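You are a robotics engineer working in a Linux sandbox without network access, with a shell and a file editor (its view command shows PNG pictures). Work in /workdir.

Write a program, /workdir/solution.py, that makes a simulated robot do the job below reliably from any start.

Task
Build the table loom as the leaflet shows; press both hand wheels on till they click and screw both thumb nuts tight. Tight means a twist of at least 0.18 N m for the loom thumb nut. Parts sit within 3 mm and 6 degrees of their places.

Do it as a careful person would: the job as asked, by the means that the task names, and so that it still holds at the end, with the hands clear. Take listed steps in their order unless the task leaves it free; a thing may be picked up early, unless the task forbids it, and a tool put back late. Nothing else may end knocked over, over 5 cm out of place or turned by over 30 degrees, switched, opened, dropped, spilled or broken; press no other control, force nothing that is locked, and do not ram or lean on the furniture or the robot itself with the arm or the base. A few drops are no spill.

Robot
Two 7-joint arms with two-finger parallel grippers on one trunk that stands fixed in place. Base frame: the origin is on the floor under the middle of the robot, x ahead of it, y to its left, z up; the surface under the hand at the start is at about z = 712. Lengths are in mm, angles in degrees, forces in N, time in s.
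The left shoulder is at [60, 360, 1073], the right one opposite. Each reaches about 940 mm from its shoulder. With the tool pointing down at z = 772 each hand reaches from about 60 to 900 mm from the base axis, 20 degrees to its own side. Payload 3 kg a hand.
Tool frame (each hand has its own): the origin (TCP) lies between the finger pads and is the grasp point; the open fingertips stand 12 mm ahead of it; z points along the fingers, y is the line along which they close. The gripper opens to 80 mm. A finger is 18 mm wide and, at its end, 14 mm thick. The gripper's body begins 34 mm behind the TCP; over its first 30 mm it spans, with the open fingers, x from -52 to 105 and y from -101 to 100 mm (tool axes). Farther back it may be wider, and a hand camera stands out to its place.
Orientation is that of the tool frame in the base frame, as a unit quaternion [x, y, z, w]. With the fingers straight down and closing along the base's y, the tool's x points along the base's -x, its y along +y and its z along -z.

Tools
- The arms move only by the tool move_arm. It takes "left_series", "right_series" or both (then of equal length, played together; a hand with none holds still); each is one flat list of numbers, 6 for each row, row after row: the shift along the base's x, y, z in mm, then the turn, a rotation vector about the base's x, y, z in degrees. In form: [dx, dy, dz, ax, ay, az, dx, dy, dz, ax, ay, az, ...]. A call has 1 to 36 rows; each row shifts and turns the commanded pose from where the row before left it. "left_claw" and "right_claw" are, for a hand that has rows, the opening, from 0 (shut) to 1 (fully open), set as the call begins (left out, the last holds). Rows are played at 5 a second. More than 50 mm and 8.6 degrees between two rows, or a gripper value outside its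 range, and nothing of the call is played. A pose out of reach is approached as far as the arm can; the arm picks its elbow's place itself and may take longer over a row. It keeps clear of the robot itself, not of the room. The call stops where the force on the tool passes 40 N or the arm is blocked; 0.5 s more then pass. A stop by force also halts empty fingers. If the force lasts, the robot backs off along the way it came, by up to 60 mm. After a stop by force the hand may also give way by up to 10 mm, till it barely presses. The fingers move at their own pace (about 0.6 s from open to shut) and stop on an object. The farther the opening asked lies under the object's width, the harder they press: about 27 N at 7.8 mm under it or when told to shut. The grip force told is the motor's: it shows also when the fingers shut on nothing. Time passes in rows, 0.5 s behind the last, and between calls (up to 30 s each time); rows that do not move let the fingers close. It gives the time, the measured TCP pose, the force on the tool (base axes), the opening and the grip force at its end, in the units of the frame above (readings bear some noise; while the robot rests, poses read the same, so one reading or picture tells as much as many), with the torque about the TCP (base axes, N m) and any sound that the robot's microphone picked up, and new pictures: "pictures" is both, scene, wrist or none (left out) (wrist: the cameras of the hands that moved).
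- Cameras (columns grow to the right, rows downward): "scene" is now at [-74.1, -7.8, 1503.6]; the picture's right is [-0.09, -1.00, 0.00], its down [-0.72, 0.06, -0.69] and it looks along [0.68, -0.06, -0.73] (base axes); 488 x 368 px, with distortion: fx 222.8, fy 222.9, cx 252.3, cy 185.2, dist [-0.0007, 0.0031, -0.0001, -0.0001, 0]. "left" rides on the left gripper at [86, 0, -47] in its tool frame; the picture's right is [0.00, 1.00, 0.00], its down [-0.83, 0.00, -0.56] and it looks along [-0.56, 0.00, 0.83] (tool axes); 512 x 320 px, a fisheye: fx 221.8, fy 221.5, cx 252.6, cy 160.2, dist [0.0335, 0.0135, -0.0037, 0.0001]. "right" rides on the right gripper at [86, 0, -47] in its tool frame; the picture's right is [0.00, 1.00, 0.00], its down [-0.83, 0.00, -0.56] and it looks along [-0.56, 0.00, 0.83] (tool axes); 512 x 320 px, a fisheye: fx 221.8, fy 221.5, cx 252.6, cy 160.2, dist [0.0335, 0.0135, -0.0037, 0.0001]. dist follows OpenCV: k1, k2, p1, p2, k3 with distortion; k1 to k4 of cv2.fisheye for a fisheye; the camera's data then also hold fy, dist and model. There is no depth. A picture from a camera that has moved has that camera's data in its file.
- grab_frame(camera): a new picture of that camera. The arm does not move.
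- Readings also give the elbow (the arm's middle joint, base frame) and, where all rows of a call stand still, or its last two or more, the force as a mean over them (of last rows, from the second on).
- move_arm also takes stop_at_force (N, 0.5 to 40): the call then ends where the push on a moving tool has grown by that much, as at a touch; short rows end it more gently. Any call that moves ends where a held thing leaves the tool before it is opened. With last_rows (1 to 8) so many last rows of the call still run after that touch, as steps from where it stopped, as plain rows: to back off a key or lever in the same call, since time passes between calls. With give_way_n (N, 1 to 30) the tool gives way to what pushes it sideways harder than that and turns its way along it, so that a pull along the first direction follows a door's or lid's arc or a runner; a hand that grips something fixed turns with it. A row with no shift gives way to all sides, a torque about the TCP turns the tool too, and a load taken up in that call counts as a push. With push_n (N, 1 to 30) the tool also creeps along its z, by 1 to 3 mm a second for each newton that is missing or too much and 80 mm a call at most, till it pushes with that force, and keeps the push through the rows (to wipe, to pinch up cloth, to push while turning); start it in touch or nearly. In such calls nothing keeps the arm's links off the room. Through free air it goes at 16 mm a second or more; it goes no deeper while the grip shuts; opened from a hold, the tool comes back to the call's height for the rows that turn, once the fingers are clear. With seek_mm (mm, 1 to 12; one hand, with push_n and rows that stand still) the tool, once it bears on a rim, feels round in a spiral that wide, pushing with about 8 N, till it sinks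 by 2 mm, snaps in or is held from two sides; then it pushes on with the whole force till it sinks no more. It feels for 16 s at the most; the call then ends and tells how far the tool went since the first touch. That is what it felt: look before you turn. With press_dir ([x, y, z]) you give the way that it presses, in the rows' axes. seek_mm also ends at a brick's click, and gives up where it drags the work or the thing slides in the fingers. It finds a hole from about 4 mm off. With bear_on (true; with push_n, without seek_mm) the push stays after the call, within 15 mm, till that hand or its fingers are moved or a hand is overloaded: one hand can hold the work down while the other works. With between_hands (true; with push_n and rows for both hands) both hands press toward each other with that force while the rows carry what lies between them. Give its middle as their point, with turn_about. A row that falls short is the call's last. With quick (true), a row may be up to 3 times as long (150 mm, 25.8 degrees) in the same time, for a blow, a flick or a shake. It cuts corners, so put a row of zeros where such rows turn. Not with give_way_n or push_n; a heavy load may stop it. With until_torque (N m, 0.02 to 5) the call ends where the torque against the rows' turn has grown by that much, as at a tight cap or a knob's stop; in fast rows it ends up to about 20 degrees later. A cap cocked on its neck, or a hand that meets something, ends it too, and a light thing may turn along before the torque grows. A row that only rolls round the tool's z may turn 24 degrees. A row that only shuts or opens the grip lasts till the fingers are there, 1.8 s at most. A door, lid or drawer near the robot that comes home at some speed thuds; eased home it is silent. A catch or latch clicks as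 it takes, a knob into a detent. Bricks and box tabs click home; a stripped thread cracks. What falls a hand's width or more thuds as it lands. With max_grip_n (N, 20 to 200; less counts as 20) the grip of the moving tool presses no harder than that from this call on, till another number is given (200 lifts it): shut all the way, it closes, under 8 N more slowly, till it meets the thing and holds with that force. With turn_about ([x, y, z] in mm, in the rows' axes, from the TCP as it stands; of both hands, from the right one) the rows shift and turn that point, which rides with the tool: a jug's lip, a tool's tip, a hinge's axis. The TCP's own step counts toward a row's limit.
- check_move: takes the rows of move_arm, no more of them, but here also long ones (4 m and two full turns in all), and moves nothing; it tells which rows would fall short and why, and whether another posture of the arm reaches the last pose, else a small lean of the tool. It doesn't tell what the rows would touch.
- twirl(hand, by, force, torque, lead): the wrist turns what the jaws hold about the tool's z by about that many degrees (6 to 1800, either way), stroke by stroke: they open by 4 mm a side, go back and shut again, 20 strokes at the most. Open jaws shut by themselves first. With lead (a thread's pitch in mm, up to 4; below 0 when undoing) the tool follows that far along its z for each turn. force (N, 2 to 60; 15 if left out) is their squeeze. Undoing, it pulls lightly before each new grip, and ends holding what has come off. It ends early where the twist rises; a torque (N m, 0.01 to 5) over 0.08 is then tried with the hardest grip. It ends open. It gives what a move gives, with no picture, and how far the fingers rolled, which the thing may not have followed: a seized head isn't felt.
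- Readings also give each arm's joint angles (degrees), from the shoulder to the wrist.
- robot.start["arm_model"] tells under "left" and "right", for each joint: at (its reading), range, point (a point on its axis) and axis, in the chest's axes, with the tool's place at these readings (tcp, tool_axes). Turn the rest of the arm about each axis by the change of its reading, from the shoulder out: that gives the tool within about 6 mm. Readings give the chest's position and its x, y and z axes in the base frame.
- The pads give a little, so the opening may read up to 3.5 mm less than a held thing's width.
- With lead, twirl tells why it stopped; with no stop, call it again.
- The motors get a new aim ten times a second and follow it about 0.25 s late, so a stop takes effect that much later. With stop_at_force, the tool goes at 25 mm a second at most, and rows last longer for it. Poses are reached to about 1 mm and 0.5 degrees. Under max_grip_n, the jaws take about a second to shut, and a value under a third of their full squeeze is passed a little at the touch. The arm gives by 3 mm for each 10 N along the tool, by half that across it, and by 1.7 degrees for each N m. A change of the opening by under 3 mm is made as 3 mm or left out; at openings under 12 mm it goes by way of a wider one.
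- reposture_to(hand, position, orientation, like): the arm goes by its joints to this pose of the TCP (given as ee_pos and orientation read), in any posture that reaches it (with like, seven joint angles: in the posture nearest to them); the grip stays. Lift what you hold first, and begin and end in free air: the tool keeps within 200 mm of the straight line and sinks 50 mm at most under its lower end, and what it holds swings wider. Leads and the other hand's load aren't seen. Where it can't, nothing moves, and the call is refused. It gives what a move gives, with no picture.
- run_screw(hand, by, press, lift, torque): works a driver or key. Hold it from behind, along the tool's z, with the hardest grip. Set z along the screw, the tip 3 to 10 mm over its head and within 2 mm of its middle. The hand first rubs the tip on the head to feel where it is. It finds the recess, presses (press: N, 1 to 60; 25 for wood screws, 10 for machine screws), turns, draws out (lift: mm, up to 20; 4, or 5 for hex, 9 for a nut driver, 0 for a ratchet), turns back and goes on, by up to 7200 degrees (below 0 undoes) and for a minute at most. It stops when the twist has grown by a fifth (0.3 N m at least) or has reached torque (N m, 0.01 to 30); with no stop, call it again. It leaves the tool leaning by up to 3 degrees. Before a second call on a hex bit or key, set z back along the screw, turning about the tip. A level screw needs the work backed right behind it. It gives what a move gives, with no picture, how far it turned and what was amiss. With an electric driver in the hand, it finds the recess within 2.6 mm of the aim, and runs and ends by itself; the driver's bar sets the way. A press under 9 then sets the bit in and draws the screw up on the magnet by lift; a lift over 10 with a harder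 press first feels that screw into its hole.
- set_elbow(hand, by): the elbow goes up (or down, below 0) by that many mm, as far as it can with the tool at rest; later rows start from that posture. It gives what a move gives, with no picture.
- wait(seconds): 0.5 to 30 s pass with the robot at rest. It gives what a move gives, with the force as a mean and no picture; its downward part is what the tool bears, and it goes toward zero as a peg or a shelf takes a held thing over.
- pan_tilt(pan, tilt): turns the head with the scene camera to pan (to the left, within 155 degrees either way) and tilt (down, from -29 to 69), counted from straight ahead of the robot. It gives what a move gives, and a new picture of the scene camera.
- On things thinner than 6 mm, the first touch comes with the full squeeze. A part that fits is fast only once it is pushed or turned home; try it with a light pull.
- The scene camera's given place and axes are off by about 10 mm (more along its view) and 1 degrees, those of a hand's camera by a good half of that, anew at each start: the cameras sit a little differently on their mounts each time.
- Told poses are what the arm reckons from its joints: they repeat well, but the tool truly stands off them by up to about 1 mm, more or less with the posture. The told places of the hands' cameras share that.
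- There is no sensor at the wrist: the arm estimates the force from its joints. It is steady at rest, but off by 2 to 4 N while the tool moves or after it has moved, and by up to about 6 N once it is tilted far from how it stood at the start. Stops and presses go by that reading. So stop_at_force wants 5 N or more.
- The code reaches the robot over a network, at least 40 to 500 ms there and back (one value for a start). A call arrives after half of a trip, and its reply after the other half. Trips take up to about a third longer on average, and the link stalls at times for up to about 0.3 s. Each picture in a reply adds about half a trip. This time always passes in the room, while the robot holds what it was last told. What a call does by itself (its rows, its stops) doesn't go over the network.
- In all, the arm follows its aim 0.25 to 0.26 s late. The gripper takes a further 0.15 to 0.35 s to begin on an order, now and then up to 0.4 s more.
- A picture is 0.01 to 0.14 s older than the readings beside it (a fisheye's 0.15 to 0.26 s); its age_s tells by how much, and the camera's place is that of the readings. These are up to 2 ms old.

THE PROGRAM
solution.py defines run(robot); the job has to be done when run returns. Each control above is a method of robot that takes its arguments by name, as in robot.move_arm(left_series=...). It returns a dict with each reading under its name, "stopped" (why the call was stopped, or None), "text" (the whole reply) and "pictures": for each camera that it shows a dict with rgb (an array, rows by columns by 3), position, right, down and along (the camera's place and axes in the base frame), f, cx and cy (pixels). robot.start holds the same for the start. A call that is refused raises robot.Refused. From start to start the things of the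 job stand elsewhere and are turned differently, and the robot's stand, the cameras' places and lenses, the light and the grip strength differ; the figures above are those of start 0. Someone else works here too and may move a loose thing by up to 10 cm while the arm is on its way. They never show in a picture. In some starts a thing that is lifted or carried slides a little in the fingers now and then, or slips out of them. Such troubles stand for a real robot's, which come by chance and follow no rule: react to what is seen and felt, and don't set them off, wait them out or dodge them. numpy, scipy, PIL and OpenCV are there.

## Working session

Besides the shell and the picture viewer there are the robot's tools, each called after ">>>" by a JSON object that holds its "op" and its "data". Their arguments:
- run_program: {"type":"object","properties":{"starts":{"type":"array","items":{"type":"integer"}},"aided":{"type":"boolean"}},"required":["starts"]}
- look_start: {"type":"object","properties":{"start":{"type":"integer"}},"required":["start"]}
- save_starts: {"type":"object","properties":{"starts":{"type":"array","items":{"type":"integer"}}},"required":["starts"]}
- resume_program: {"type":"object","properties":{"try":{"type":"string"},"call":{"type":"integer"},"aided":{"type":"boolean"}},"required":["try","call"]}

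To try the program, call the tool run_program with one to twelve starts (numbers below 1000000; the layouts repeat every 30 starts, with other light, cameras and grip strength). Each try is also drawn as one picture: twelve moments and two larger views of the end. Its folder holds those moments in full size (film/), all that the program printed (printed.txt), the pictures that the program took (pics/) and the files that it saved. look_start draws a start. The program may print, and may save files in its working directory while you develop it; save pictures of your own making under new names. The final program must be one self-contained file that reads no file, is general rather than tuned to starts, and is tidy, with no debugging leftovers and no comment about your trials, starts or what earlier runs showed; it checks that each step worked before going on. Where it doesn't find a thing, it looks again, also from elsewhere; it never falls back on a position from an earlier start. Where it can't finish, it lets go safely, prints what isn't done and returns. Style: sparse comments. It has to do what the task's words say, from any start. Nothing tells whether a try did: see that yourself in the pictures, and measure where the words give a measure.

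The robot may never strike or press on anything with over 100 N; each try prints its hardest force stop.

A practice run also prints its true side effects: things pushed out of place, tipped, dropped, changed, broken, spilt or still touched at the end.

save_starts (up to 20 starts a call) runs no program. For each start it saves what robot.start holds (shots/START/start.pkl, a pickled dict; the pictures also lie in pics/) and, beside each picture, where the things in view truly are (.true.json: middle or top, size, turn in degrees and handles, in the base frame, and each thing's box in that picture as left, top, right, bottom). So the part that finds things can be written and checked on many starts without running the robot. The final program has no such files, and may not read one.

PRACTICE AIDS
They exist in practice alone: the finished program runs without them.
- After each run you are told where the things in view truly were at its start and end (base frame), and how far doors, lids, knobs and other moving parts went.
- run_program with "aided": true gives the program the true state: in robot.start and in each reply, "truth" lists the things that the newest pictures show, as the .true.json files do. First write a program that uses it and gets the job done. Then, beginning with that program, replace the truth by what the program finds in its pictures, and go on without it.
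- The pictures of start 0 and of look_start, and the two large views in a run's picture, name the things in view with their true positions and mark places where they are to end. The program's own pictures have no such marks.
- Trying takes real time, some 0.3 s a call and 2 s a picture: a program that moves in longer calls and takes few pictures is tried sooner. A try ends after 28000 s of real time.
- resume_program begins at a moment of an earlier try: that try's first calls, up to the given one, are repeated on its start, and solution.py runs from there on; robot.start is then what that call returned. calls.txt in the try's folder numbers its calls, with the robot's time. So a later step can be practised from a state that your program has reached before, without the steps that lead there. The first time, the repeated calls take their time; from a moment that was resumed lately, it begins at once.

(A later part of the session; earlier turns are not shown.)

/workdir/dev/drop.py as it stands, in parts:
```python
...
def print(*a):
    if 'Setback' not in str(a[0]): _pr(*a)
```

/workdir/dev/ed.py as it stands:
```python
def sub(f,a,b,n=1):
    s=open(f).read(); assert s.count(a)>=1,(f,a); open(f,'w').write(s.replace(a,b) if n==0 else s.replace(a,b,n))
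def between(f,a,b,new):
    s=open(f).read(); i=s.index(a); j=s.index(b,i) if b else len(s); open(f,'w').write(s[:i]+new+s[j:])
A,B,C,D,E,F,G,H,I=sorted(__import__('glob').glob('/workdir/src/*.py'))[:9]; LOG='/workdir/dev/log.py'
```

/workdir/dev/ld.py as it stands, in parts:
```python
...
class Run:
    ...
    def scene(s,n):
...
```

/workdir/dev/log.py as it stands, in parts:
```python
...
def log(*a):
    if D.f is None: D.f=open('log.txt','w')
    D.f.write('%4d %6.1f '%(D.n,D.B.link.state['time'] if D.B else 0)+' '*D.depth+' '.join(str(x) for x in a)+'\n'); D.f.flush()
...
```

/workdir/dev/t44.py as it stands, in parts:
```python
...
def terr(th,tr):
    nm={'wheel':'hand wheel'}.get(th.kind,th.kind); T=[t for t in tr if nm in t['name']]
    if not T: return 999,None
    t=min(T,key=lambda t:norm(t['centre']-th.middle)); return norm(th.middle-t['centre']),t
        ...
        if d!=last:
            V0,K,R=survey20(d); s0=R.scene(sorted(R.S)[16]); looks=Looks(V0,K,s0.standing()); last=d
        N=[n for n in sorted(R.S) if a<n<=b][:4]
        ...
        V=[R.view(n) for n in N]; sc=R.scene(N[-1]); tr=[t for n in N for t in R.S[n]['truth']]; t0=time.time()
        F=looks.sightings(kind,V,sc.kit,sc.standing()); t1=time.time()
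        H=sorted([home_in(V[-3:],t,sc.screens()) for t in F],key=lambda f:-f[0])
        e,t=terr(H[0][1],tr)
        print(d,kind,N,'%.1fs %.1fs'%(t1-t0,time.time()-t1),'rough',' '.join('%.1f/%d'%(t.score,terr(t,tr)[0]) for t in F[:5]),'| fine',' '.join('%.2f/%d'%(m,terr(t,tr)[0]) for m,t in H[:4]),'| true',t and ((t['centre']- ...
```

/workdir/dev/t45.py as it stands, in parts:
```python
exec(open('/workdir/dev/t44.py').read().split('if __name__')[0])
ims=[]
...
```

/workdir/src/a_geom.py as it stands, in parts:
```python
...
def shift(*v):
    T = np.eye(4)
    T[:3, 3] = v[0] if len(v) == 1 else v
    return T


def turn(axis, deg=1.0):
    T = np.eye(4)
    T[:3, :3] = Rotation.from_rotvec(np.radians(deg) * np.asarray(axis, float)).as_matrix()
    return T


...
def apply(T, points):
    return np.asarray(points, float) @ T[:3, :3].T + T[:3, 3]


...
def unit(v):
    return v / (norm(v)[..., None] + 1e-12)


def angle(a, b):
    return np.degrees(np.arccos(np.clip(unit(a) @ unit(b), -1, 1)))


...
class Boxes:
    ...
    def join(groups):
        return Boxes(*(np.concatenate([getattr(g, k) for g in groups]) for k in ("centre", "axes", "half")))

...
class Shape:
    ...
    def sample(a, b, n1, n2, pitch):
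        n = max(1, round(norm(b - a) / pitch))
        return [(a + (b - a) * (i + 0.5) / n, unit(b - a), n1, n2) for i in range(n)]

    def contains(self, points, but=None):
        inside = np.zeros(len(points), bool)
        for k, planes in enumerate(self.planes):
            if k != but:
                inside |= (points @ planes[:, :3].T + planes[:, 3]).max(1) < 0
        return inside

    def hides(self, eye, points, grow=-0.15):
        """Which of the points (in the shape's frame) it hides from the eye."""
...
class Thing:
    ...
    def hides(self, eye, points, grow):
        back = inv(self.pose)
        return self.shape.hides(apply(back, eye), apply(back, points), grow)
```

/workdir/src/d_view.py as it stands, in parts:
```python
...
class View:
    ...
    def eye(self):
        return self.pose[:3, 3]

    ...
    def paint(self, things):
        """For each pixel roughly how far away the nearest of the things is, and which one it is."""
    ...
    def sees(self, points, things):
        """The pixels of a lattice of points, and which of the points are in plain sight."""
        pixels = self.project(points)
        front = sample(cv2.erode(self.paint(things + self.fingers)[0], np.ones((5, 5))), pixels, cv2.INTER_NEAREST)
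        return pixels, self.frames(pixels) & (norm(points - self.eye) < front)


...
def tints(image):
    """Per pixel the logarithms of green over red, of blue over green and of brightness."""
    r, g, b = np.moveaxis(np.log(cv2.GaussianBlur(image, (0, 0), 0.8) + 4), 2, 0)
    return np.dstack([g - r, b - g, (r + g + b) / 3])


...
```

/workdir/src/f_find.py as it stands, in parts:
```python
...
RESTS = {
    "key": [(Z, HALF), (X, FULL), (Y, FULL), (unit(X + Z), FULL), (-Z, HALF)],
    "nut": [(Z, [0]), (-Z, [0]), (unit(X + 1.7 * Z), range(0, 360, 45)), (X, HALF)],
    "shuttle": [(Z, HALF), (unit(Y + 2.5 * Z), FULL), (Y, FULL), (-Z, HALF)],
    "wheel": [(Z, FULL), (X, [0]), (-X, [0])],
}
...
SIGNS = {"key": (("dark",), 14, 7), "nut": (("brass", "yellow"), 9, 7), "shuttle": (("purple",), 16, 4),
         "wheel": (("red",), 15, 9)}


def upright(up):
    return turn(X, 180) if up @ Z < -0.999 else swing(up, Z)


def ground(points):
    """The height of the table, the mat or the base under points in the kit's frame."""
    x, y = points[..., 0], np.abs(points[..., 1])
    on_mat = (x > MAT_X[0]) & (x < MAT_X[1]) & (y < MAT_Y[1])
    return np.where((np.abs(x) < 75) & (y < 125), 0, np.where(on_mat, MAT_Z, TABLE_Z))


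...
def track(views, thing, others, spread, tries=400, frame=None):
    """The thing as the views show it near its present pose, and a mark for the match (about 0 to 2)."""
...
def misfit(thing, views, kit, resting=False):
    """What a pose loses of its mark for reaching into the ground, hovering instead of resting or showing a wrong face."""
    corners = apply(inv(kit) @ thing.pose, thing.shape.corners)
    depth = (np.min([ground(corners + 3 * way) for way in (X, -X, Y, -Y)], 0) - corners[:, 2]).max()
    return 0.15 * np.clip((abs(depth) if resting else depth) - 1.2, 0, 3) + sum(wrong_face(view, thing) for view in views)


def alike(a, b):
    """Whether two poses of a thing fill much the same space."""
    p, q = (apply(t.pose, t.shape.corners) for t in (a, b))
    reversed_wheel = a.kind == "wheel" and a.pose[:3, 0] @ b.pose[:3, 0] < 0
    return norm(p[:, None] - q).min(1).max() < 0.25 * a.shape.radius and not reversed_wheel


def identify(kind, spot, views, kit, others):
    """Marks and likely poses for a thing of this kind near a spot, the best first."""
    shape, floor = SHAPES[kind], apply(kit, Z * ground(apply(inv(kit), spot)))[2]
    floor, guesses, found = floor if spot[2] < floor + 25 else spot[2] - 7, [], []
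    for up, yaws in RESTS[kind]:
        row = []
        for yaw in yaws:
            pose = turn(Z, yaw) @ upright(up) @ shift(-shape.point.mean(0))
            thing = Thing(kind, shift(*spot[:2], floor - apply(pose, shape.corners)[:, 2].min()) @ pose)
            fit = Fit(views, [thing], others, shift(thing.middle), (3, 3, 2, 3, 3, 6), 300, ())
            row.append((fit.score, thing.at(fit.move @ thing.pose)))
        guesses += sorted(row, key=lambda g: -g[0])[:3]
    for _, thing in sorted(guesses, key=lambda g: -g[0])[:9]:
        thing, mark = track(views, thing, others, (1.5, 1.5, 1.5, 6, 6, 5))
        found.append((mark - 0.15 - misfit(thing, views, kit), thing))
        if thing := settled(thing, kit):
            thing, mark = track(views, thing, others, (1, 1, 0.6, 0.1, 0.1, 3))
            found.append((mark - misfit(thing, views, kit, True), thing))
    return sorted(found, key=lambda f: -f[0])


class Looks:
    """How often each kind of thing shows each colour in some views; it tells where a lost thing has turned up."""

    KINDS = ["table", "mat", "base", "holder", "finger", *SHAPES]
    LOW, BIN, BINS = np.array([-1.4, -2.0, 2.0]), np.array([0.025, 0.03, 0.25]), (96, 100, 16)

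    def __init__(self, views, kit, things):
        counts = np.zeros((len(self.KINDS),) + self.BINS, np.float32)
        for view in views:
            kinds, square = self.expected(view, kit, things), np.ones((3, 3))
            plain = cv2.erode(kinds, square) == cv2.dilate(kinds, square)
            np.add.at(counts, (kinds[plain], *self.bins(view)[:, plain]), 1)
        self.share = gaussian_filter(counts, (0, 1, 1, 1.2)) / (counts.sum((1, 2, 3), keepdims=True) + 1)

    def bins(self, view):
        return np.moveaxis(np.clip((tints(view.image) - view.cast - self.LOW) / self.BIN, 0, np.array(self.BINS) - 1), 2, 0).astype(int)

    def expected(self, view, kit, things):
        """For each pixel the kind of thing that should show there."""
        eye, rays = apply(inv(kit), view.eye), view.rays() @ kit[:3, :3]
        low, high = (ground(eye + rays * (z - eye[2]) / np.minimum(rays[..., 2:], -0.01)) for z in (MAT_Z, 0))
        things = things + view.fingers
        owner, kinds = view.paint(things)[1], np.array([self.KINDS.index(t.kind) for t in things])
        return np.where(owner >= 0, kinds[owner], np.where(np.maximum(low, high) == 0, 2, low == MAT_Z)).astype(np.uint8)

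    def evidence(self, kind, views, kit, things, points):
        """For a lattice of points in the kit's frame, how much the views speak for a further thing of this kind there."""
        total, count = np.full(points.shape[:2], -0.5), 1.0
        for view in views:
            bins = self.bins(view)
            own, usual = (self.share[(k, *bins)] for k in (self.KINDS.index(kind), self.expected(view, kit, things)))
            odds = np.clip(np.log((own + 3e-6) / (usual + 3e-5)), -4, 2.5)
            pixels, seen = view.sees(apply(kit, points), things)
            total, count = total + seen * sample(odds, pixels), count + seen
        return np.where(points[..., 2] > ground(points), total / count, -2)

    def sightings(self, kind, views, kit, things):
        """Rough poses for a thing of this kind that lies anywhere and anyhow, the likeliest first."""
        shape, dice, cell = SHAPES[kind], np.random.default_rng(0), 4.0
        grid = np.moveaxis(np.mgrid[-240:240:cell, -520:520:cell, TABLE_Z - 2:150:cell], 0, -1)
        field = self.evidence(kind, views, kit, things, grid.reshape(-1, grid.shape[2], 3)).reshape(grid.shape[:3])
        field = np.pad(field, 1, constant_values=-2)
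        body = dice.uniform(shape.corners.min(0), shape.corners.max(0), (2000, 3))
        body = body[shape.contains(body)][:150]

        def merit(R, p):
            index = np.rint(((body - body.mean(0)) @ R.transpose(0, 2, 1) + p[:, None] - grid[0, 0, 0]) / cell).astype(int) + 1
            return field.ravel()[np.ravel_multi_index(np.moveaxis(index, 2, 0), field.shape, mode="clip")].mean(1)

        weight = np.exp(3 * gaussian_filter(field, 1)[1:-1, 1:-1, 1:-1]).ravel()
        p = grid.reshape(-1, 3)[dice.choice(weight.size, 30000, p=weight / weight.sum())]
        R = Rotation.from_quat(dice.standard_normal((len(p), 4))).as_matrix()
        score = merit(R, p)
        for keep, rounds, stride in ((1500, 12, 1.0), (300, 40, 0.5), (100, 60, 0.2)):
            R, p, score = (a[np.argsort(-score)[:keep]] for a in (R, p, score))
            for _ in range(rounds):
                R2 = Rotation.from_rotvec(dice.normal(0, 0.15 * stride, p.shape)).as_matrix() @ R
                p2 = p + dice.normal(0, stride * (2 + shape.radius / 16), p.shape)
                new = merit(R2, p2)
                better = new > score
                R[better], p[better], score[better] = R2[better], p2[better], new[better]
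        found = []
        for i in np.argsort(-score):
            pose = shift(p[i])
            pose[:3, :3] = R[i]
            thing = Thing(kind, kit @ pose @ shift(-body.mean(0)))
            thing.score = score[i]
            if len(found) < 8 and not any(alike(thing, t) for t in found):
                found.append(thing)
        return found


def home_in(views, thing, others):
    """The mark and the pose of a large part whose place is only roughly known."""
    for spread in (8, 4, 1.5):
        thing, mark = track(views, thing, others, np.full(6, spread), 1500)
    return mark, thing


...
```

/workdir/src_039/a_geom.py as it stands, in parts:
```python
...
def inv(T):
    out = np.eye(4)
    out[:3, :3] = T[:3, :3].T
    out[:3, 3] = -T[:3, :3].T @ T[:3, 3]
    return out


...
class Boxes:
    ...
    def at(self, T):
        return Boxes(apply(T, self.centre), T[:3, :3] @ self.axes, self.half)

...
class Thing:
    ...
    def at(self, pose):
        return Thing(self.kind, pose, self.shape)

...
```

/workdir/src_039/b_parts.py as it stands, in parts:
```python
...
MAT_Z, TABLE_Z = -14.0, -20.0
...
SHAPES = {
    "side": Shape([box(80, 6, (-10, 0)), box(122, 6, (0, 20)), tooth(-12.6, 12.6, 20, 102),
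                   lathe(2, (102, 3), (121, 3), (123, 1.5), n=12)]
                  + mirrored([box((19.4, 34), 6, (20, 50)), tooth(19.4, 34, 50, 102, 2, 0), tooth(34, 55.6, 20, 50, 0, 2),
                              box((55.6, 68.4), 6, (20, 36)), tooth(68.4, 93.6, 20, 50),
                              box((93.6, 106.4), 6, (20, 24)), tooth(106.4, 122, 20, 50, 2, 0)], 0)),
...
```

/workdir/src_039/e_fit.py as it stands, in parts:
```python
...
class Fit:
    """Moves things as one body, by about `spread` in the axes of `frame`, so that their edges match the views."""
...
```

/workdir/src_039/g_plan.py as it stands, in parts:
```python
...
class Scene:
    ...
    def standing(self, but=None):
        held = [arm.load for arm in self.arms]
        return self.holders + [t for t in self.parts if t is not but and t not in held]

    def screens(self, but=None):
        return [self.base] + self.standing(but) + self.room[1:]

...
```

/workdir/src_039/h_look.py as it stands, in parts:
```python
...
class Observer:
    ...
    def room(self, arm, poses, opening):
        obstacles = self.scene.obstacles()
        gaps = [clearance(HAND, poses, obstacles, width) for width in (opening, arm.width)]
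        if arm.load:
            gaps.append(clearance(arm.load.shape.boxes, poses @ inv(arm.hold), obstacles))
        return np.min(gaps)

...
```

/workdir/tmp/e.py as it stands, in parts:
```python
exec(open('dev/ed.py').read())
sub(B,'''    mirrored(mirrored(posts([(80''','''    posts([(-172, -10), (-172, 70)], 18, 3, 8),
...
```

View /workdir/tmp/a.png

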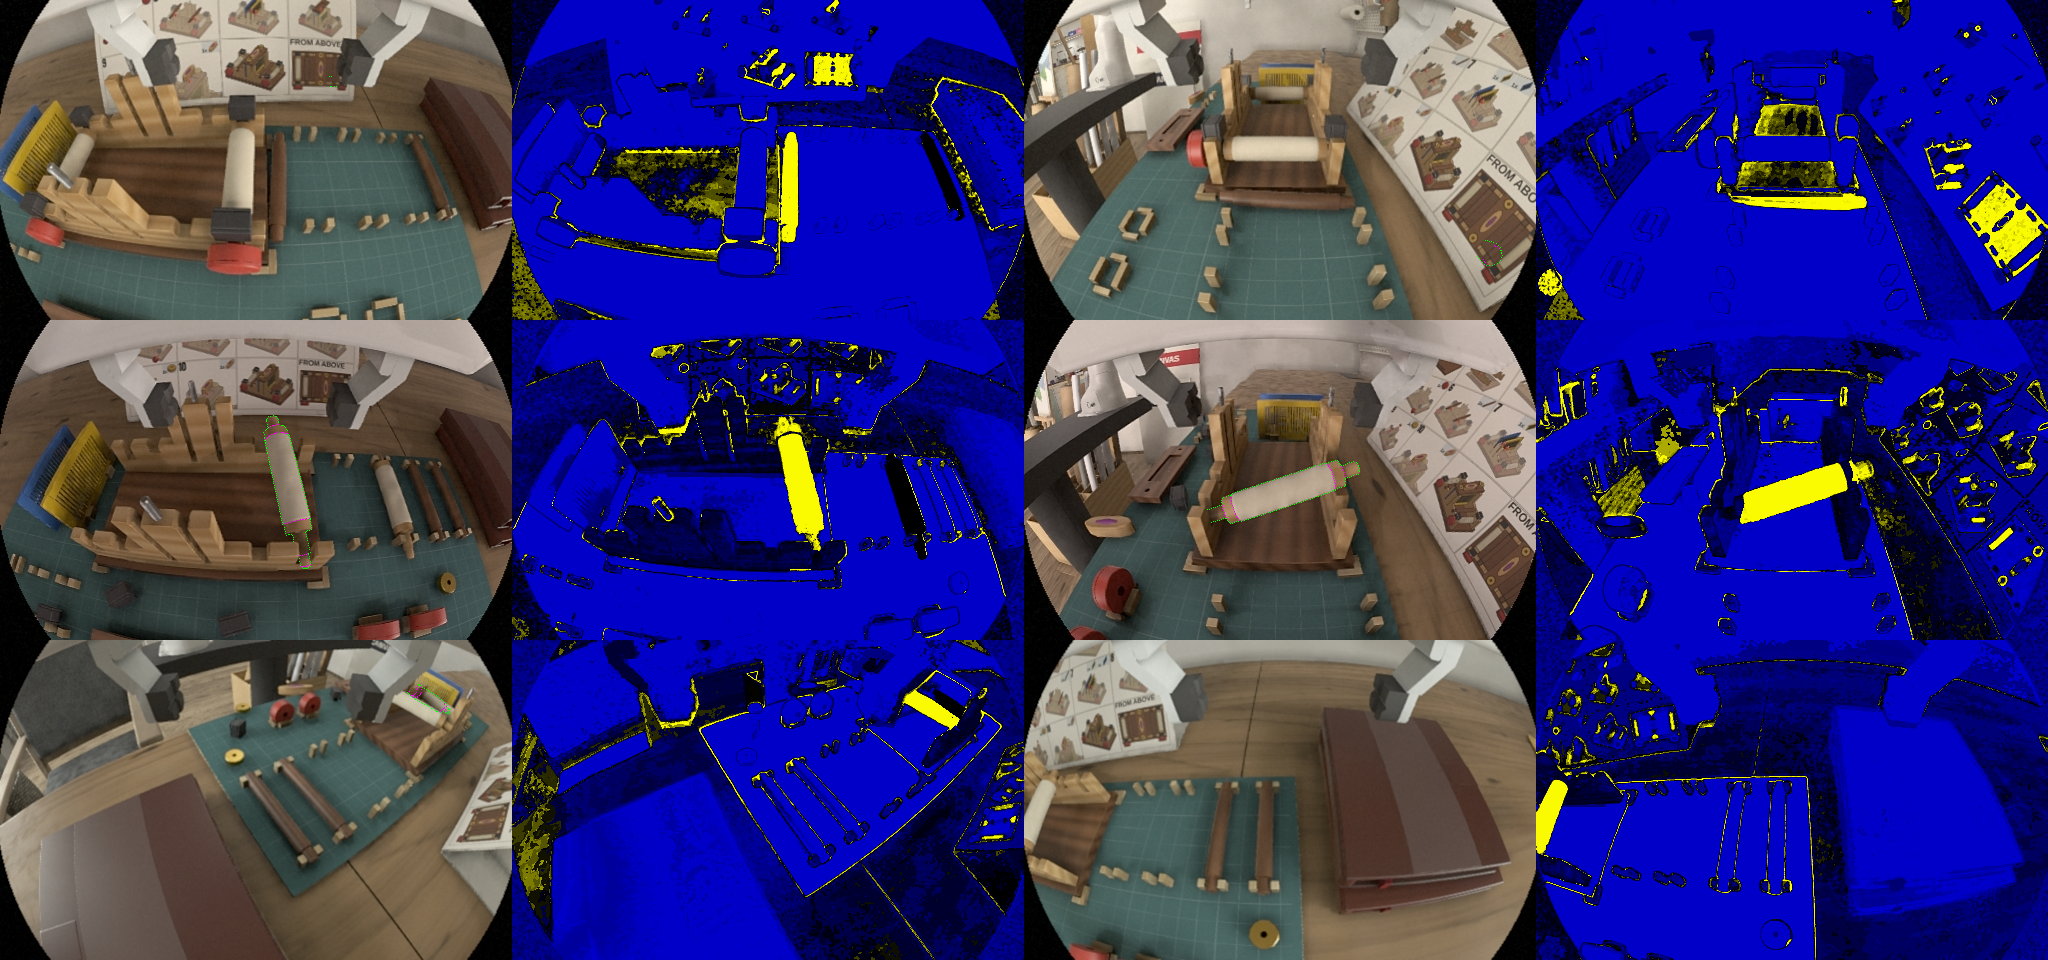

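```bash
cd /workdir && export OMP_NUM_THREADS=1 OPENBLAS_NUM_THREADS=1 && python3 - <<'E'
exec(open('dev/ed.py').read())
between(F,'class Looks:','def home_in(','''class Looks:
    """How often each kind of thing shows each colour in some views; it tells where a lost thing has turned up."""

    KINDS = ["table", "mat", "base", "bystander", "holder", "finger", *SHAPES]
    LOW, BIN, BINS = np.array([-1.4, -2.0, 2.0]), np.array([0.025, 0.03, 0.25]), np.array([96, 100, 16])

    def __init__(self, views, scene):
        self.scene, counts = scene, np.zeros((len(self.KINDS), *self.BINS), np.float32)
        for view in views:
            kinds, square = self.expected(view), np.ones((3, 3))
            plain = cv2.erode(kinds, square) == cv2.dilate(kinds, square)
            np.add.at(counts, (kinds[plain], *self.bins(view)[:, plain]), 1)
        self.share = gaussian_filter(counts, (0, 1, 1, 1.2)) / (counts.sum((1, 2, 3), keepdims=True) + 1)

    def bins(self, view):
        bins = np.clip((tints(view.image) - view.cast - self.LOW) / self.BIN, 0, self.BINS - 1)
        return np.moveaxis(bins, 2, 0).astype(int)

    def expected(self, view):
        """For each pixel the kind of thing that should show there."""
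        kit, rays, things = self.scene.kit, view.rays(), self.scene.standing() + view.fingers
        low, high = (view.eye + rays * (kit[2, 3] + z - view.eye[2]) / np.minimum(rays[..., 2:], -0.01) for z in (MAT_Z, 0))
        level = np.maximum(ground(apply(inv(kit), low)), ground(apply(inv(kit), high)))
        kinds = np.where(level == 0, 2, ground(apply(inv(kit), low)) == MAT_Z)
        for thing in self.scene.room[1:]:
            kinds[thing.hides(view.eye, low.reshape(-1, 3), 5).reshape(kinds.shape)] = 3
        owner = view.paint(things)[1]
        return np.where(owner < 0, kinds, np.array([self.KINDS.index(t.kind) for t in things])[owner]).astype(np.uint8)

    def evidence(self, kind, views, points):
        """For a lattice of points in the kit's frame, how much the views speak for a further thing of this kind there."""
        total, count = -0.5, 1.0
        for view in views:
            bins, kinds = self.bins(view), self.expected(view)
            own, usual = (self.share[(k, *bins)] for k in (self.KINDS.index(kind), kinds))
            odds = np.clip(np.log((own + 3e-6) / (usual + 3e-5)), -4, np.where(kinds == 3, 0, 2.5))
            pixels, seen = view.sees(apply(self.scene.kit, points), self.scene.standing())
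            total, count = total + seen * sample(odds, pixels), count + seen
        return np.where(points[..., 2] > ground(points), total / count, -2)

    def sightings(self, kind, views):
        """Rough poses for a thing of this kind that lies anywhere and anyhow, the likeliest first."""
        shape, dice, cell = SHAPES[kind], np.random.default_rng(0), 4.0
        grid = np.moveaxis(np.mgrid[-240:240:cell, -520:520:cell, TABLE_Z - 2:150:cell], 0, -1)
        field = self.evidence(kind, views, grid.reshape(-1, grid.shape[2], 3)).reshape(grid.shape[:3])
        body = dice.uniform(shape.corners.min(0), shape.corners.max(0), (2000, 3))
        body = body[shape.contains(body)][:150]
        centre = body.mean(0)

        def merit(poses):
            points = (body - centre) @ Rotation.from_quat(poses[:, 3:]).as_matrix().transpose(0, 2, 1) + poses[:, None, :3]
            index = np.moveaxis(np.rint((points - grid[0, 0, 0]) / cell).astype(int), 2, 0)
            return field.ravel()[np.ravel_multi_index(index, field.shape, mode="clip")].mean(1)

        weight = np.exp(4 * gaussian_filter(field, 1)).ravel()
        places = grid.reshape(-1, 3)[dice.choice(weight.size, 30000, p=weight / weight.sum())]
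        poses = np.c_[places, unit(dice.standard_normal((len(places), 4)))]
        for keep, rounds, stride in ((1500, 12, 1.0), (300, 40, 0.5), (100, 60, 0.2)):
            poses = poses[np.argsort(-merit(poses))[:keep]]
            score = merit(poses)
            for _ in range(rounds):
                trials = poses + stride * dice.normal(0, [2 + shape.radius / 16] * 3 + [0.075] * 4, poses.shape)
                new = merit(trials)
                poses[new > score], score = trials[new > score], np.maximum(new, score)
        found = []
        for pose in poses[np.argsort(-score)[:(score > 0).sum()]]:
            R = turn(Rotation.from_quat(pose[3:]).as_rotvec(degrees=True))
            thing = Thing(kind, self.scene.kit @ shift(pose[:3]) @ R @ shift(-centre))
            if len(found) < 8 and not any(alike(thing, t) for t in found):
                found.append(thing)
        return found


def righted(thing):
    """The thing rolled so that its top is up, as far as it looks the same that way."""
    pace, middle = ROLLS.get(thing.kind, 360), shift(thing.shape.middle)
    return thing.at(max((thing.pose @ middle @ turn(X, a) @ inv(middle) for a in range(0, 360, pace)), key=lambda T: T[2, 2]))


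''')
sub(F,'''def upright(up):''','''ROLLS = {"beam": 2, "rod": 2, "wheel": 2, "bar": 180, "blue heddle": 180, "yellow heddle": 180}


def upright(up):''')
sub(F,'''"wheel": (("red",), 15, 9)}


ROLLS''','''"wheel": (("red",), 15, 9)}
ROLLS''')
sub(F,'''    return sorted(found, key=lambda f: -f[0])


class Looks''','''    return sorted(found, key=lambda f: -f[0])


def tumbled(kind, spot, views, kit, others):
    """Marks and poses for a small thing that lies anyhow at a spot."""
    found = [(0, Thing(kind, shift(spot) @ turn(v) @ shift(-SHAPES[kind].point.mean(0)))) for v in ATTITUDES]
    for keep, spread, rounds in ((len(found), (2.5, 2.5, 2.5, 10, 10, 10), ()), (30, (1.5, 1.5, 1.5, 7, 7, 7), ()),
                                 (8, (1.5, 1.5, 1.5, 4, 4, 4), ())):
        fits = [(Fit(views, [t], others, shift(t.middle), spread, 300, rounds), t) for _, t in found[:keep]]
        found = sorted(((fit.score, t.at(fit.move @ t.pose)) for fit, t in fits), key=lambda f: -f[0])
    found = [track(views, thing, others, (1, 1, 1, 3, 3, 3)) for _, thing in found]
    return [(mark - 0.15 - misfit(thing, views, kit), thing) for thing, mark in found]


class Looks''')
sub(F,'ROLLS = {','ATTITUDES = Rotation.from_quat(np.random.default_rng(0).standard_normal((250, 4))).as_rotvec(degrees=True)\nROLLS = {')
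E
sed -i 's/Looks(V0,K,s0.standing())/Looks(V0,s0)/; s/F=looks.sightings(kind,V,sc.kit,sc.standing()); t1=time.time()/looks.scene=sc; F=looks.sightings(kind,V); t1=time.time(); F+=[t.at(t.pose@turn(Z,180)) for t in F if kind=="beam"]/' dev/t44.py
python3 - <<'E'
s=open('/workdir/dev/t44.py').read()
s=s.replace("        e,t=terr(H[0][1],tr)\n","""        if kind in RESTS and F:
            H=sorted(identify(kind,F[0].middle,V[-3:],sc.kit,sc.screens()),key=lambda f:-f[0])[:1]; t2=time.time(); H+=sorted(tumbled(kind,F[0].middle,V[-3:],sc.kit,sc.screens()),key=lambda f:-f[0])[:2]
            print('   ',[(round(m,2),round(angle(t.pose[:3,2],Z))) for m,t in H],'%.1fs'%(time.time()-t2))
        if not H: print(d,kind,N,'nothing'); continue
        e,t=terr(H[0][1],tr)
""").replace("' '.join('%.1f/%d'%(t.score,terr(t,tr)[0]) for t in F[:5])","' '.join('%d'%terr(t,tr)[0] for t in F[:8])").replace("for m,t in H[:4]","for m,t in H[:3]")
open('/workdir/dev/t44.py','w').write(s)
E
(timeout 570 python3 dev/t44.py '038*' 'beam|rod' > tmp/o1 2>&1 &) ; timeout 560 python3 dev/t44.py '038*' 'key|nut|shuttle|wheel' | cut -c10-; cut -c10- tmp/o1
```

```text
float64(1.36), 90), (np.float64(1.15), 94), (np.float64(0.97), 81)] 2.3s
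1 key [210, 212] 2.5s 4.2s rough 5 4 4 2 3 5 5 5 | fine 1.36/0 1.15/0 0.97/4 | true ([-33, 445, -11], 90)
float64(2.08), 0), (np.float64(2.0), 68), (np.float64(2.0), 169)] 3.4s
1 wheel [282, 284] 1.6s 4.9s rough 2 3 2 1 4 2 | fine 2.08/1 2.00/1 2.00/1 | true ([-122, -59, 4], 83)
float64(1.07), 180), (np.float64(0.06), 6), (np.float64(0.06), 7)] 4.3s
1 nut [617, 619] 1.7s 6.3s rough 298 297 297 295 298 295 299 298 | fine 1.07/299 0.06/298 0.06/298 | true ([-171, -313, -9], 0)
float64(0.49), 172), (np.float64(0.53), 9), (np.float64(0.52), 170)] 3.9s
1 shuttle [823, 826, 829, 832] 2.0s 5.6s rough 345 345 341 341 336 333 304 334 | fine 0.49/346 0.53/345 0.52/346 | true ([-27, 36, 32], 126)
float64(1.11), 180), (np.float64(0.95), 178), (np.float64(0.95), 89)] 4.5s
2 key [225, 227, 229, 233] 2.6s 7.5s rough 4 1 3 2 3 3 3 3 | fine 1.11/1 0.95/0 0.95/5 | true ([154, 143, -8], 180)
float64(2.0), 90), (np.float64(1.46), 94), (np.float64(1.46), 78)] 3.6s
2 wheel [455, 457] 1.9s 4.8s rough 269 267 269 268 267 268 267 269 | fine 2.00/268 1.46/269 1.46/269 | true ([-79, 99, 29], 90)
float64(2.03), 90), (np.float64(1.49), 94), (np.float64(1.45), 94)] 3.8s
2 shuttle [916, 920] 1.8s 6.0s rough 5 6 4 4 5 | fine 2.03/1 1.49/2 1.45/2 | true ([-131, -105, -3], 90)
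float64(1.23), 90), (np.float64(1.12), 88), (np.float64(1.11), 89)] 3.9s
3 key [52, 54] 1.9s 6.5s rough 5 7 5 2 8 4 3 7 | fine 1.23/2 1.12/2 1.11/2 | true ([-133, 203, -2], 90)
float64(1.06), 7), (np.float64(1.04), 13), (np.float64(1.01), 13)] 4.8s
4 nut [489, 491] 1.6s 6.6s rough 999 999 999 999 999 999 999 999 | fine 1.06/999 1.04/999 1.01/999 | true None
float64(1.56), 0), (np.float64(0.96), 179), (np.float64(0.95), 179)] 2.7s
4 shuttle [1044, 1046] 2.0s 4.6s rough 3 7 6 6 7 7 7 | fine 1.56/2 0.96/4 0.95/4 | true ([-169, -339, -7], 0)
float64(1.59), 0), (np.float64(1.36), 20), (np.float64(1.28), 19)] 3.7s
5 nut [622, 624] 1.7s 5.3s rough 198 197 196 198 197 197 198 196 | fine 1.59/196 1.36/197 1.28/196 | true ([-112, -319, -9], 0)
float64(1.0), 81), (np.float64(1.78), 88), (np.float64(1.77), 120)] 4.3s
6 wheel [255, 257] 2.0s 5.7s rough 5 3 3 5 4 4 4 4 | fine 1.00/1 1.78/1 1.77/1 | true ([-88, 27, 1], 29)
float64(1.71), 0), (np.float64(1.58), 5), (np.float64(1.55), 9)] 2.7s
6 nut [814, 816] 1.7s 3.9s rough 278 276 277 277 275 277 275 276 | fine 1.71/276 1.58/277 1.55/276 | true ([-19, -387, -14], 8)
float64(0.54), 87), (np.float64(0.52), 96), (np.float64(0.49), 92)] 4.1s
6 nut [945, 947] 1.9s 5.6s rough 210 212 200 211 209 200 211 207 | fine 0.54/214 0.52/210 0.49/211 | true ([-135, 36, -10], 180)
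float64(0.27), 180), (np.float64(0.18), 49), (np.float64(-0.07), 119)] 7.6s
6 shuttle [1032, 1034, 1037, 1039] 2.6s 11.6s rough 283 275 274 271 269 269 264 264 | fine 0.27/282 0.18/285 -0.07/279 | true ([0, 0, 116], 4)
float64(1.28), 90), (np.float64(1.18), 92), (np.float64(1.16), 92)] 2.8s
7 key [90, 92] 1.8s 4.9s rough 7 5 8 4 4 3 4 5 | fine 1.28/1 1.18/1 1.16/1 | true ([139, -76, -12], 90)
0 beam [169, 172] 2.5s 2.8s rough 9 13 12 12 6 4 10 4 | fine 0.88/2 0.87/2 0.87/2 | true ([-5, -59, 54], 90)
0 beam [217, 219] 2.5s 3.0s rough 18 37 20 40 31 31 59 70 | fine 0.60/67 0.57/37 0.56/80 | true ([-5, -60, 56], 90)
1 rod [419, 421] 1.8s 1.9s rough 3 19 18 19 18 28 168 36 | fine 1.54/2 1.51/2 1.22/11 | true ([13, -138, -7], 90)
3 beam [156, 158, 162] 2.8s 2.9s rough 17 7 8 1 9 8 | fine 1.01/2 1.01/2 0.90/15 | true ([2, -98, 42], 104)
3 beam [248, 250] 2.3s 3.1s rough 18 7 16 17 9 11 10 13 | fine 0.99/3 0.99/3 0.98/3 | true ([1, -99, 43], 104)
5 rod [430, 432] 1.9s 1.2s rough 4 33 38 50 30 57 48 39 | fine 1.75/2 0.78/33 0.73/66 | true ([10, -271, -7], 90)
6 rod [440, 442] 1.8s 0.9s rough 8 18 18 72 57 41 | fine 1.48/2 1.48/2 1.25/14 | true ([20, -344, -7], 90)
10 beam [103, 105] 1.7s 1.2s rough 18 4 2 11 | fine 0.97/1 0.85/15 0.84/15 | true ([2, -88, 46], 105)
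10 beam [142, 144, 146, 148] 3.2s 3.4s rough 24 13 14 17 13 34 15 21 | fine 0.56/22 0.54/8 0.53/23 | true ([2, -88, 47], 105)
```

```bash
cd /workdir && ls && wc -l src/*.py && diff -rq src src_039; cat src/h_look.py
```

```text
L
S
dev
mk.py
pics
runs
shots
solution.py
src
src_015
src_020
src_021
src_024
src_027
src_032
src_034
src_036
src_038
src_039
start0
tab.py
tmp
up.py
   231 src/a_geom.py
    82 src/b_parts.py
   192 src/c_arm.py
   141 src/d_view.py
   159 src/e_fit.py
   252 src/f_find.py
   322 src/g_plan.py
   242 src/h_look.py
   454 src/i_build.py
  2075 total
Files src/a_geom.py and src_039/a_geom.py differ
Files src/d_view.py and src_039/d_view.py differ
Files src/f_find.py and src_039/f_find.py differ

# ---------------------------------------------------------------- getting about and looking

TABLE_HEIGHT = 712.0
# What the left hand looks at for an overview, and from where: x, y, yaw, tilt, distance. The right one mirrors it.
OVERVIEW = [(-60, 340, 0, 12, 250), (-60, 230, -75, 52, 265), (-70, 270, 60, 45, 265), (50, 190, 10, 25, 245),
            (-100, 90, 0, 10, 225), (70, 40, -20, 50, 270), (20, 20, -90, 28, 225), (-130, 110, -150, 30, 245)]
SEEN, GLIMPSED = 0.7, 0.38
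ROOM = 14.0
STUD_HOLD = 120.0


def raised(T, z):
    return shift(0, 0, max(z - T[2, 3], 0)) @ T


class Observer:
    """Moves the hands through free air and keeps the scene true to what their cameras see."""

    def __init__(self, robot):
        self.link = Link(robot)
        self.arms = [Arm(self.link, name) for name in ("left", "right")]
        self.scene = Scene(np.eye(4), self.arms)
        self.askew = False

    def room(self, arm, poses, opening):
        obstacles = self.scene.obstacles()
        gaps = [clearance(HAND, poses, obstacles, width) for width in (opening, arm.width)]
        if arm.load:
            gaps.append(clearance(arm.load.shape.boxes, poses @ inv(arm.hold), obstacles))
        return np.min(gaps)

    def glide(self, arm, *goals, **options):
        goal = goals[-1]
        if norm(step(arm.aim, goal)) < 0.4 and options.get("opening") is None:
            return
        for way in (goals, [goal]):
            stopped = arm.go(*way, **options)
            self.check_load(arm)
            if not stopped and not arm.misses(goal):
                # Each move lands a little off, so the aim is only trimmed toward the reading.
                arm.aim = stepped(goal, 0.2 * step(goal, arm.pose))
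                return
            arm.aim = arm.pose
            if stopped:
                break
        self.scene.failures.append((arm, goal))
        arm.cramped = True
        raise Trouble(f"the {arm.name} hand did not get through: {stopped or 'out of reach'}")

    def unwind(self, arm):
        """Takes an arm that has wound itself up back to its plain posture."""
        here, home = arm.chain.solve([arm.pose, arm.home])[0]
        limit, arm.cramped = 35 if arm.cramped else np.inf if arm.load else 110, False
        if np.abs(arm.reading("joint angles") - here).max() > limit:
            above = raised(arm.aim, arm.home[2, 3])
            for goal in above, shift(step(above, arm.home)[:3] / 2) @ above:
                arm.go(goal, pace=25)
                self.check_load(arm)
            self.link.call("reposture_to", hand=arm.name, position=arm.home[:3, 3].tolist(), like=home.tolist(),
                           orientation=Rotation.from_matrix(arm.home[:3, :3]).as_quat().tolist())
            arm.aim = arm.pose
            self.check_load(arm)

    def check_load(self, arm):
        thing = arm.load
        if thing and (arm.width < 2.5 or "left the" in (self.link.state["stopped"] or "")):
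            thing.pose, arm.load, self.askew = arm.pose @ inv(arm.hold), None, True
            self.lose(thing)
        if thing and arm.width < 0.6 * arm.gripped:
            if thing.kind == "side" and arm.width < 8:
                arm.hold = arm.first_hold = shift(0, 0, STUD_HOLD - arm.hold[2, 3]) @ arm.hold
            arm.gripped, arm.slid = arm.width, True
            raise Trouble(f"the {thing.kind} has nearly slipped out")

    def lose(self, thing):
        self.scene.parts.remove(thing)
        self.scene.lost.append(thing)
        for seat in self.scene.seats:
            if seat.part is thing:
                seat.part, seat.done = None, False
        raise Trouble(f"lost the {thing.kind}")

    def crossing(self, arm, start, end):
        """Poses from start to end; the lean is taken off on the way if the wrist would come near to straight."""
        q, margin = arm.chain.solve(arm.line(start, end))
        plain = len(q) < 3 or margin.min() > 1.5 and q[:, 5].min() > 8
        return [start, end] if plain else [start, arm.chain.eased(start), arm.chain.eased(end), end]

    def make_way(self, arm):
        """Sends the other arm home; if its way is blocked, this one goes first."""
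        for other in [a for a in self.arms if a is not arm and a.misses(a.home)]:
            if not attempt(self.travel, other, other.home, None, False):
                self.travel(arm, arm.home, alone=False)
                self.travel(other, other.home, alone=False)

    def travel(self, arm, goal, opening=None, alone=True):
        """Goes up as far as needed, across and down; with `alone`, the other arm gets out of the way first."""
        if alone:
            self.make_way(arm)
        alone = not any(other.misses(other.home) for other in self.arms if other is not arm)
        if alone or arm.cramped:
            self.unwind(arm)
        for z in np.arange(min(arm.aim[2, 3], goal[2, 3]), self.scene.kit[2, 3] + 420, 15):
            way = [raised(arm.aim, z), raised(goal, z)]
            way = self.crossing(arm, *way) if alone else way
            poses = way[:1] + [T for A, B in zip(way, way[1:]) for T in arm.line(A, B, 12)]
            if self.room(arm, poses, arm.width if opening is None else opening) >= ROOM:
                break
        self.glide(arm, way[0], pace=25)
        try:
            self.glide(arm, *way[1:], opening=opening, rest=1)
        except Trouble:
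            self.scene.failures += [(arm, goal)] * arm.cramped
            raise
        self.glide(arm, goal, pace=20, rest=1)

    def look(self, arm, near):
        """A picture, by which the kit's frame is also trimmed around a point."""
        view, scene = arm.snap(), self.scene
        loom = [scene.base] + [s.part for s in scene.seats if s.done and s.kind in ("side", "bar")]
        x, y, _ = np.abs(apply(inv(scene.kit), near))
        for fixed in [loom] * int(x < 100 and y < 130) + [loom + [scene.mat] + scene.holders]:
            others = [t for t in scene.screens() if t not in fixed]
            others += [arm.load.at(arm.pose @ inv(arm.hold))] if arm.load else []
            fit = Fit([view], fixed, others, shift(near), (1.5, 1.5, 0.7, 0, 0, 0.3))
            if fit.support > 0.25 and fit.count > 150:
                scene.move_kit(fit.move)
                break
        return view

    def look_at(self, thing, taken, distances):
        for arm, pose in self.scene.viewpoints(thing, taken, distances)[:1]:
            self.travel(arm, pose, 80)
            return self.look(arm, thing.middle)
        raise Trouble(f"no view of the {thing.kind}")

    def overview(self, arm):
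        views, obstacles = [], self.scene.obstacles()
        for x, y, yaw, tilt, distance in OVERVIEW:
            wish = self.scene.kit @ facing((x, arm.side * y, 0), arm.side * yaw, tilt, distance)
            back = unit((arm.chain.point[0] - wish[:3, 3]) * (1, 1, 0))
            poses = np.array([shift(d * back + h * Z) @ wish for h in range(0, 101, 20) for d in range(0, 200, 20)])
            for pose in poses[(arm.chain.solve(poses)[1] > 5) & (clearance(HAND, poses, obstacles, 80) > ROOM)][:1]:
                self.travel(arm, pose, 80)
                views.append(arm.snap())
        return views

    def find_kit(self):
        views = [View(picture) for picture in self.link.state["pictures"].values()]
        for pan in (0, -40, 40, None):
            kit, score = find_mat(views, TABLE_HEIGHT)
            if score > 0.3:
                return kit
            if pan is not None:
                views.append(View(self.link.call("pan_tilt", pan=pan, tilt=45)["pictures"]["scene"]))
        raise Trouble("the mat with the loom's parts is not in sight")

    def survey(self):
        scene, views = self.scene, []
        scene.move_kit(self.find_kit() @ inv(scene.kit))
        for arm in self.arms:
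            own = self.overview(arm)
            arm.cast = colour_cast(own)
            for view in own:
                view.cast = arm.cast
            things = [t.at(inv(scene.kit) @ t.pose) for t in [scene.mat, scene.base] + scene.standing()]
            arm.offset, kit, support = calibrate(own, things, scene.kit)
            scene.move_kit(kit @ inv(scene.kit))
            if support < 0.2:
                raise Trouble("the loom's parts can't be made out")
            views += own
        scene.room[0].pose = scene.kit
        scene.room[1:] = bystanders(views, scene.kit, scene.standing())
        for thing in scene.parts:
            seen, mark = track(self.nearest(views, thing.middle, thing), thing, scene.screens(thing), (1.5, .7, .4, .5, .5, .7))
            thing.pose, thing.origin, thing.sure = seen.pose, seen.pose, mark > SEEN
        for kind in LOOSE:
            self.discover(kind, views)

    def nearest(self, views, point, but=None):
        clear = [v for v in views if v.sees(point[None, None], self.scene.screens(but))[1].all()]
        return sorted(clear or views, key=lambda v: norm(v.eye - point))[:3]

    def missing(self, kind):
        return sum(s.kind == kind for s in self.scene.seats) - sum(t.kind == kind for t in self.scene.parts)

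    def discover(self, kind, views, guesses=(), witnesses=1):
        """Adds the missing things of a kind that the views show."""
        scene = self.scene
        if kind in RESTS:
            places = [(spot, self.nearest(views, spot)) for _, spot in spots(kind, views, scene.kit, scene.standing())]
            places = [place for place in places if len(place[1]) >= witnesses][:self.missing(kind) + 3]
            found = [identify(kind, *place, scene.kit, scene.screens())[0] for place in places]
        else:
            found = [home_in(self.nearest(views, t.middle), t, scene.screens())
                     for t in [*guesses, *footprints(kind, views, scene.kit, scene.screens())]]
        for mark, thing in sorted(found, key=lambda f: -f[0]):
            known = any(t.kind == kind and norm(t.middle - thing.middle) < 15 for t in scene.parts)
            if mark > (SEEN if kind in RESTS else 0.9) and self.missing(kind) and not known:
                thing.sure = False
                scene.parts.append(thing)

    def search(self, kind, last=None):
        """Looks for missing things, first below where one was last, then all over the mat."""
        views, missing, guesses = [], self.missing(kind), []
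        if last:
            corners = apply(inv(self.scene.kit) @ last.pose, last.shape.corners)
            foot = np.r_[corners[:, :2].mean(0), corners[:, 2].min() - 4]
            fall = np.clip(foot, (MAT_X[0], MAT_Y[0], MAT_Z), (MAT_X[1] + 40, MAT_Y[1], MAT_Z)) - foot
            guesses = [last.at(shift(self.scene.kit[:3, :3] @ fall) @ last.pose), last.at(last.origin)]
            changes = [shift(x, 0, 0) for x in (-15, 15)] + [turn(X, a) for a in (-50, -25, 25, 50) if kind in TALL]
            guesses += [t.at(t.pose @ T) for t in guesses for T in changes]
        for k in range(4 if last else 0):
            views.append(self.look_at(guesses[0], views, (230, 280)))
            if k:
                self.discover(kind, views[-3:], guesses, 2)
                if self.missing(kind) < missing:
                    return
        self.discover(kind, [view for arm in self.arms for view in self.overview(arm)], guesses)
        if self.missing(kind) == missing:
            raise Trouble(f"a {kind} can't be found")

    def inspect(self, thing):
        """Looks from several sides until it is clear how the thing lies."""
        scene, views = self.scene, []
        for k in range(4):
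            views.append(self.look_at(thing, views, thing.shape.radius + np.array([100, 130, 170])))
            mark, best = track(views, thing, scene.screens(thing), (1.5, 1.5, 1, 3, 3, 3))[::-1]
            found = [(mark - 0.1 - misfit(best, views, scene.kit), best)]
            if k and thing.kind in RESTS:
                found += identify(thing.kind, thing.middle, views, scene.kit, scene.screens(thing))
            mark, best = max(found, key=lambda f: f[0])
            rival = max([m for m, t in found if not alike(t, best)], default=0)
            if k and mark > SEEN:
                thing.pose = best.pose
                if mark > rival + 0.12 or k == 3:
                    thing.sure = True
                    return
            elif k:
                break
        self.lose(thing)
```

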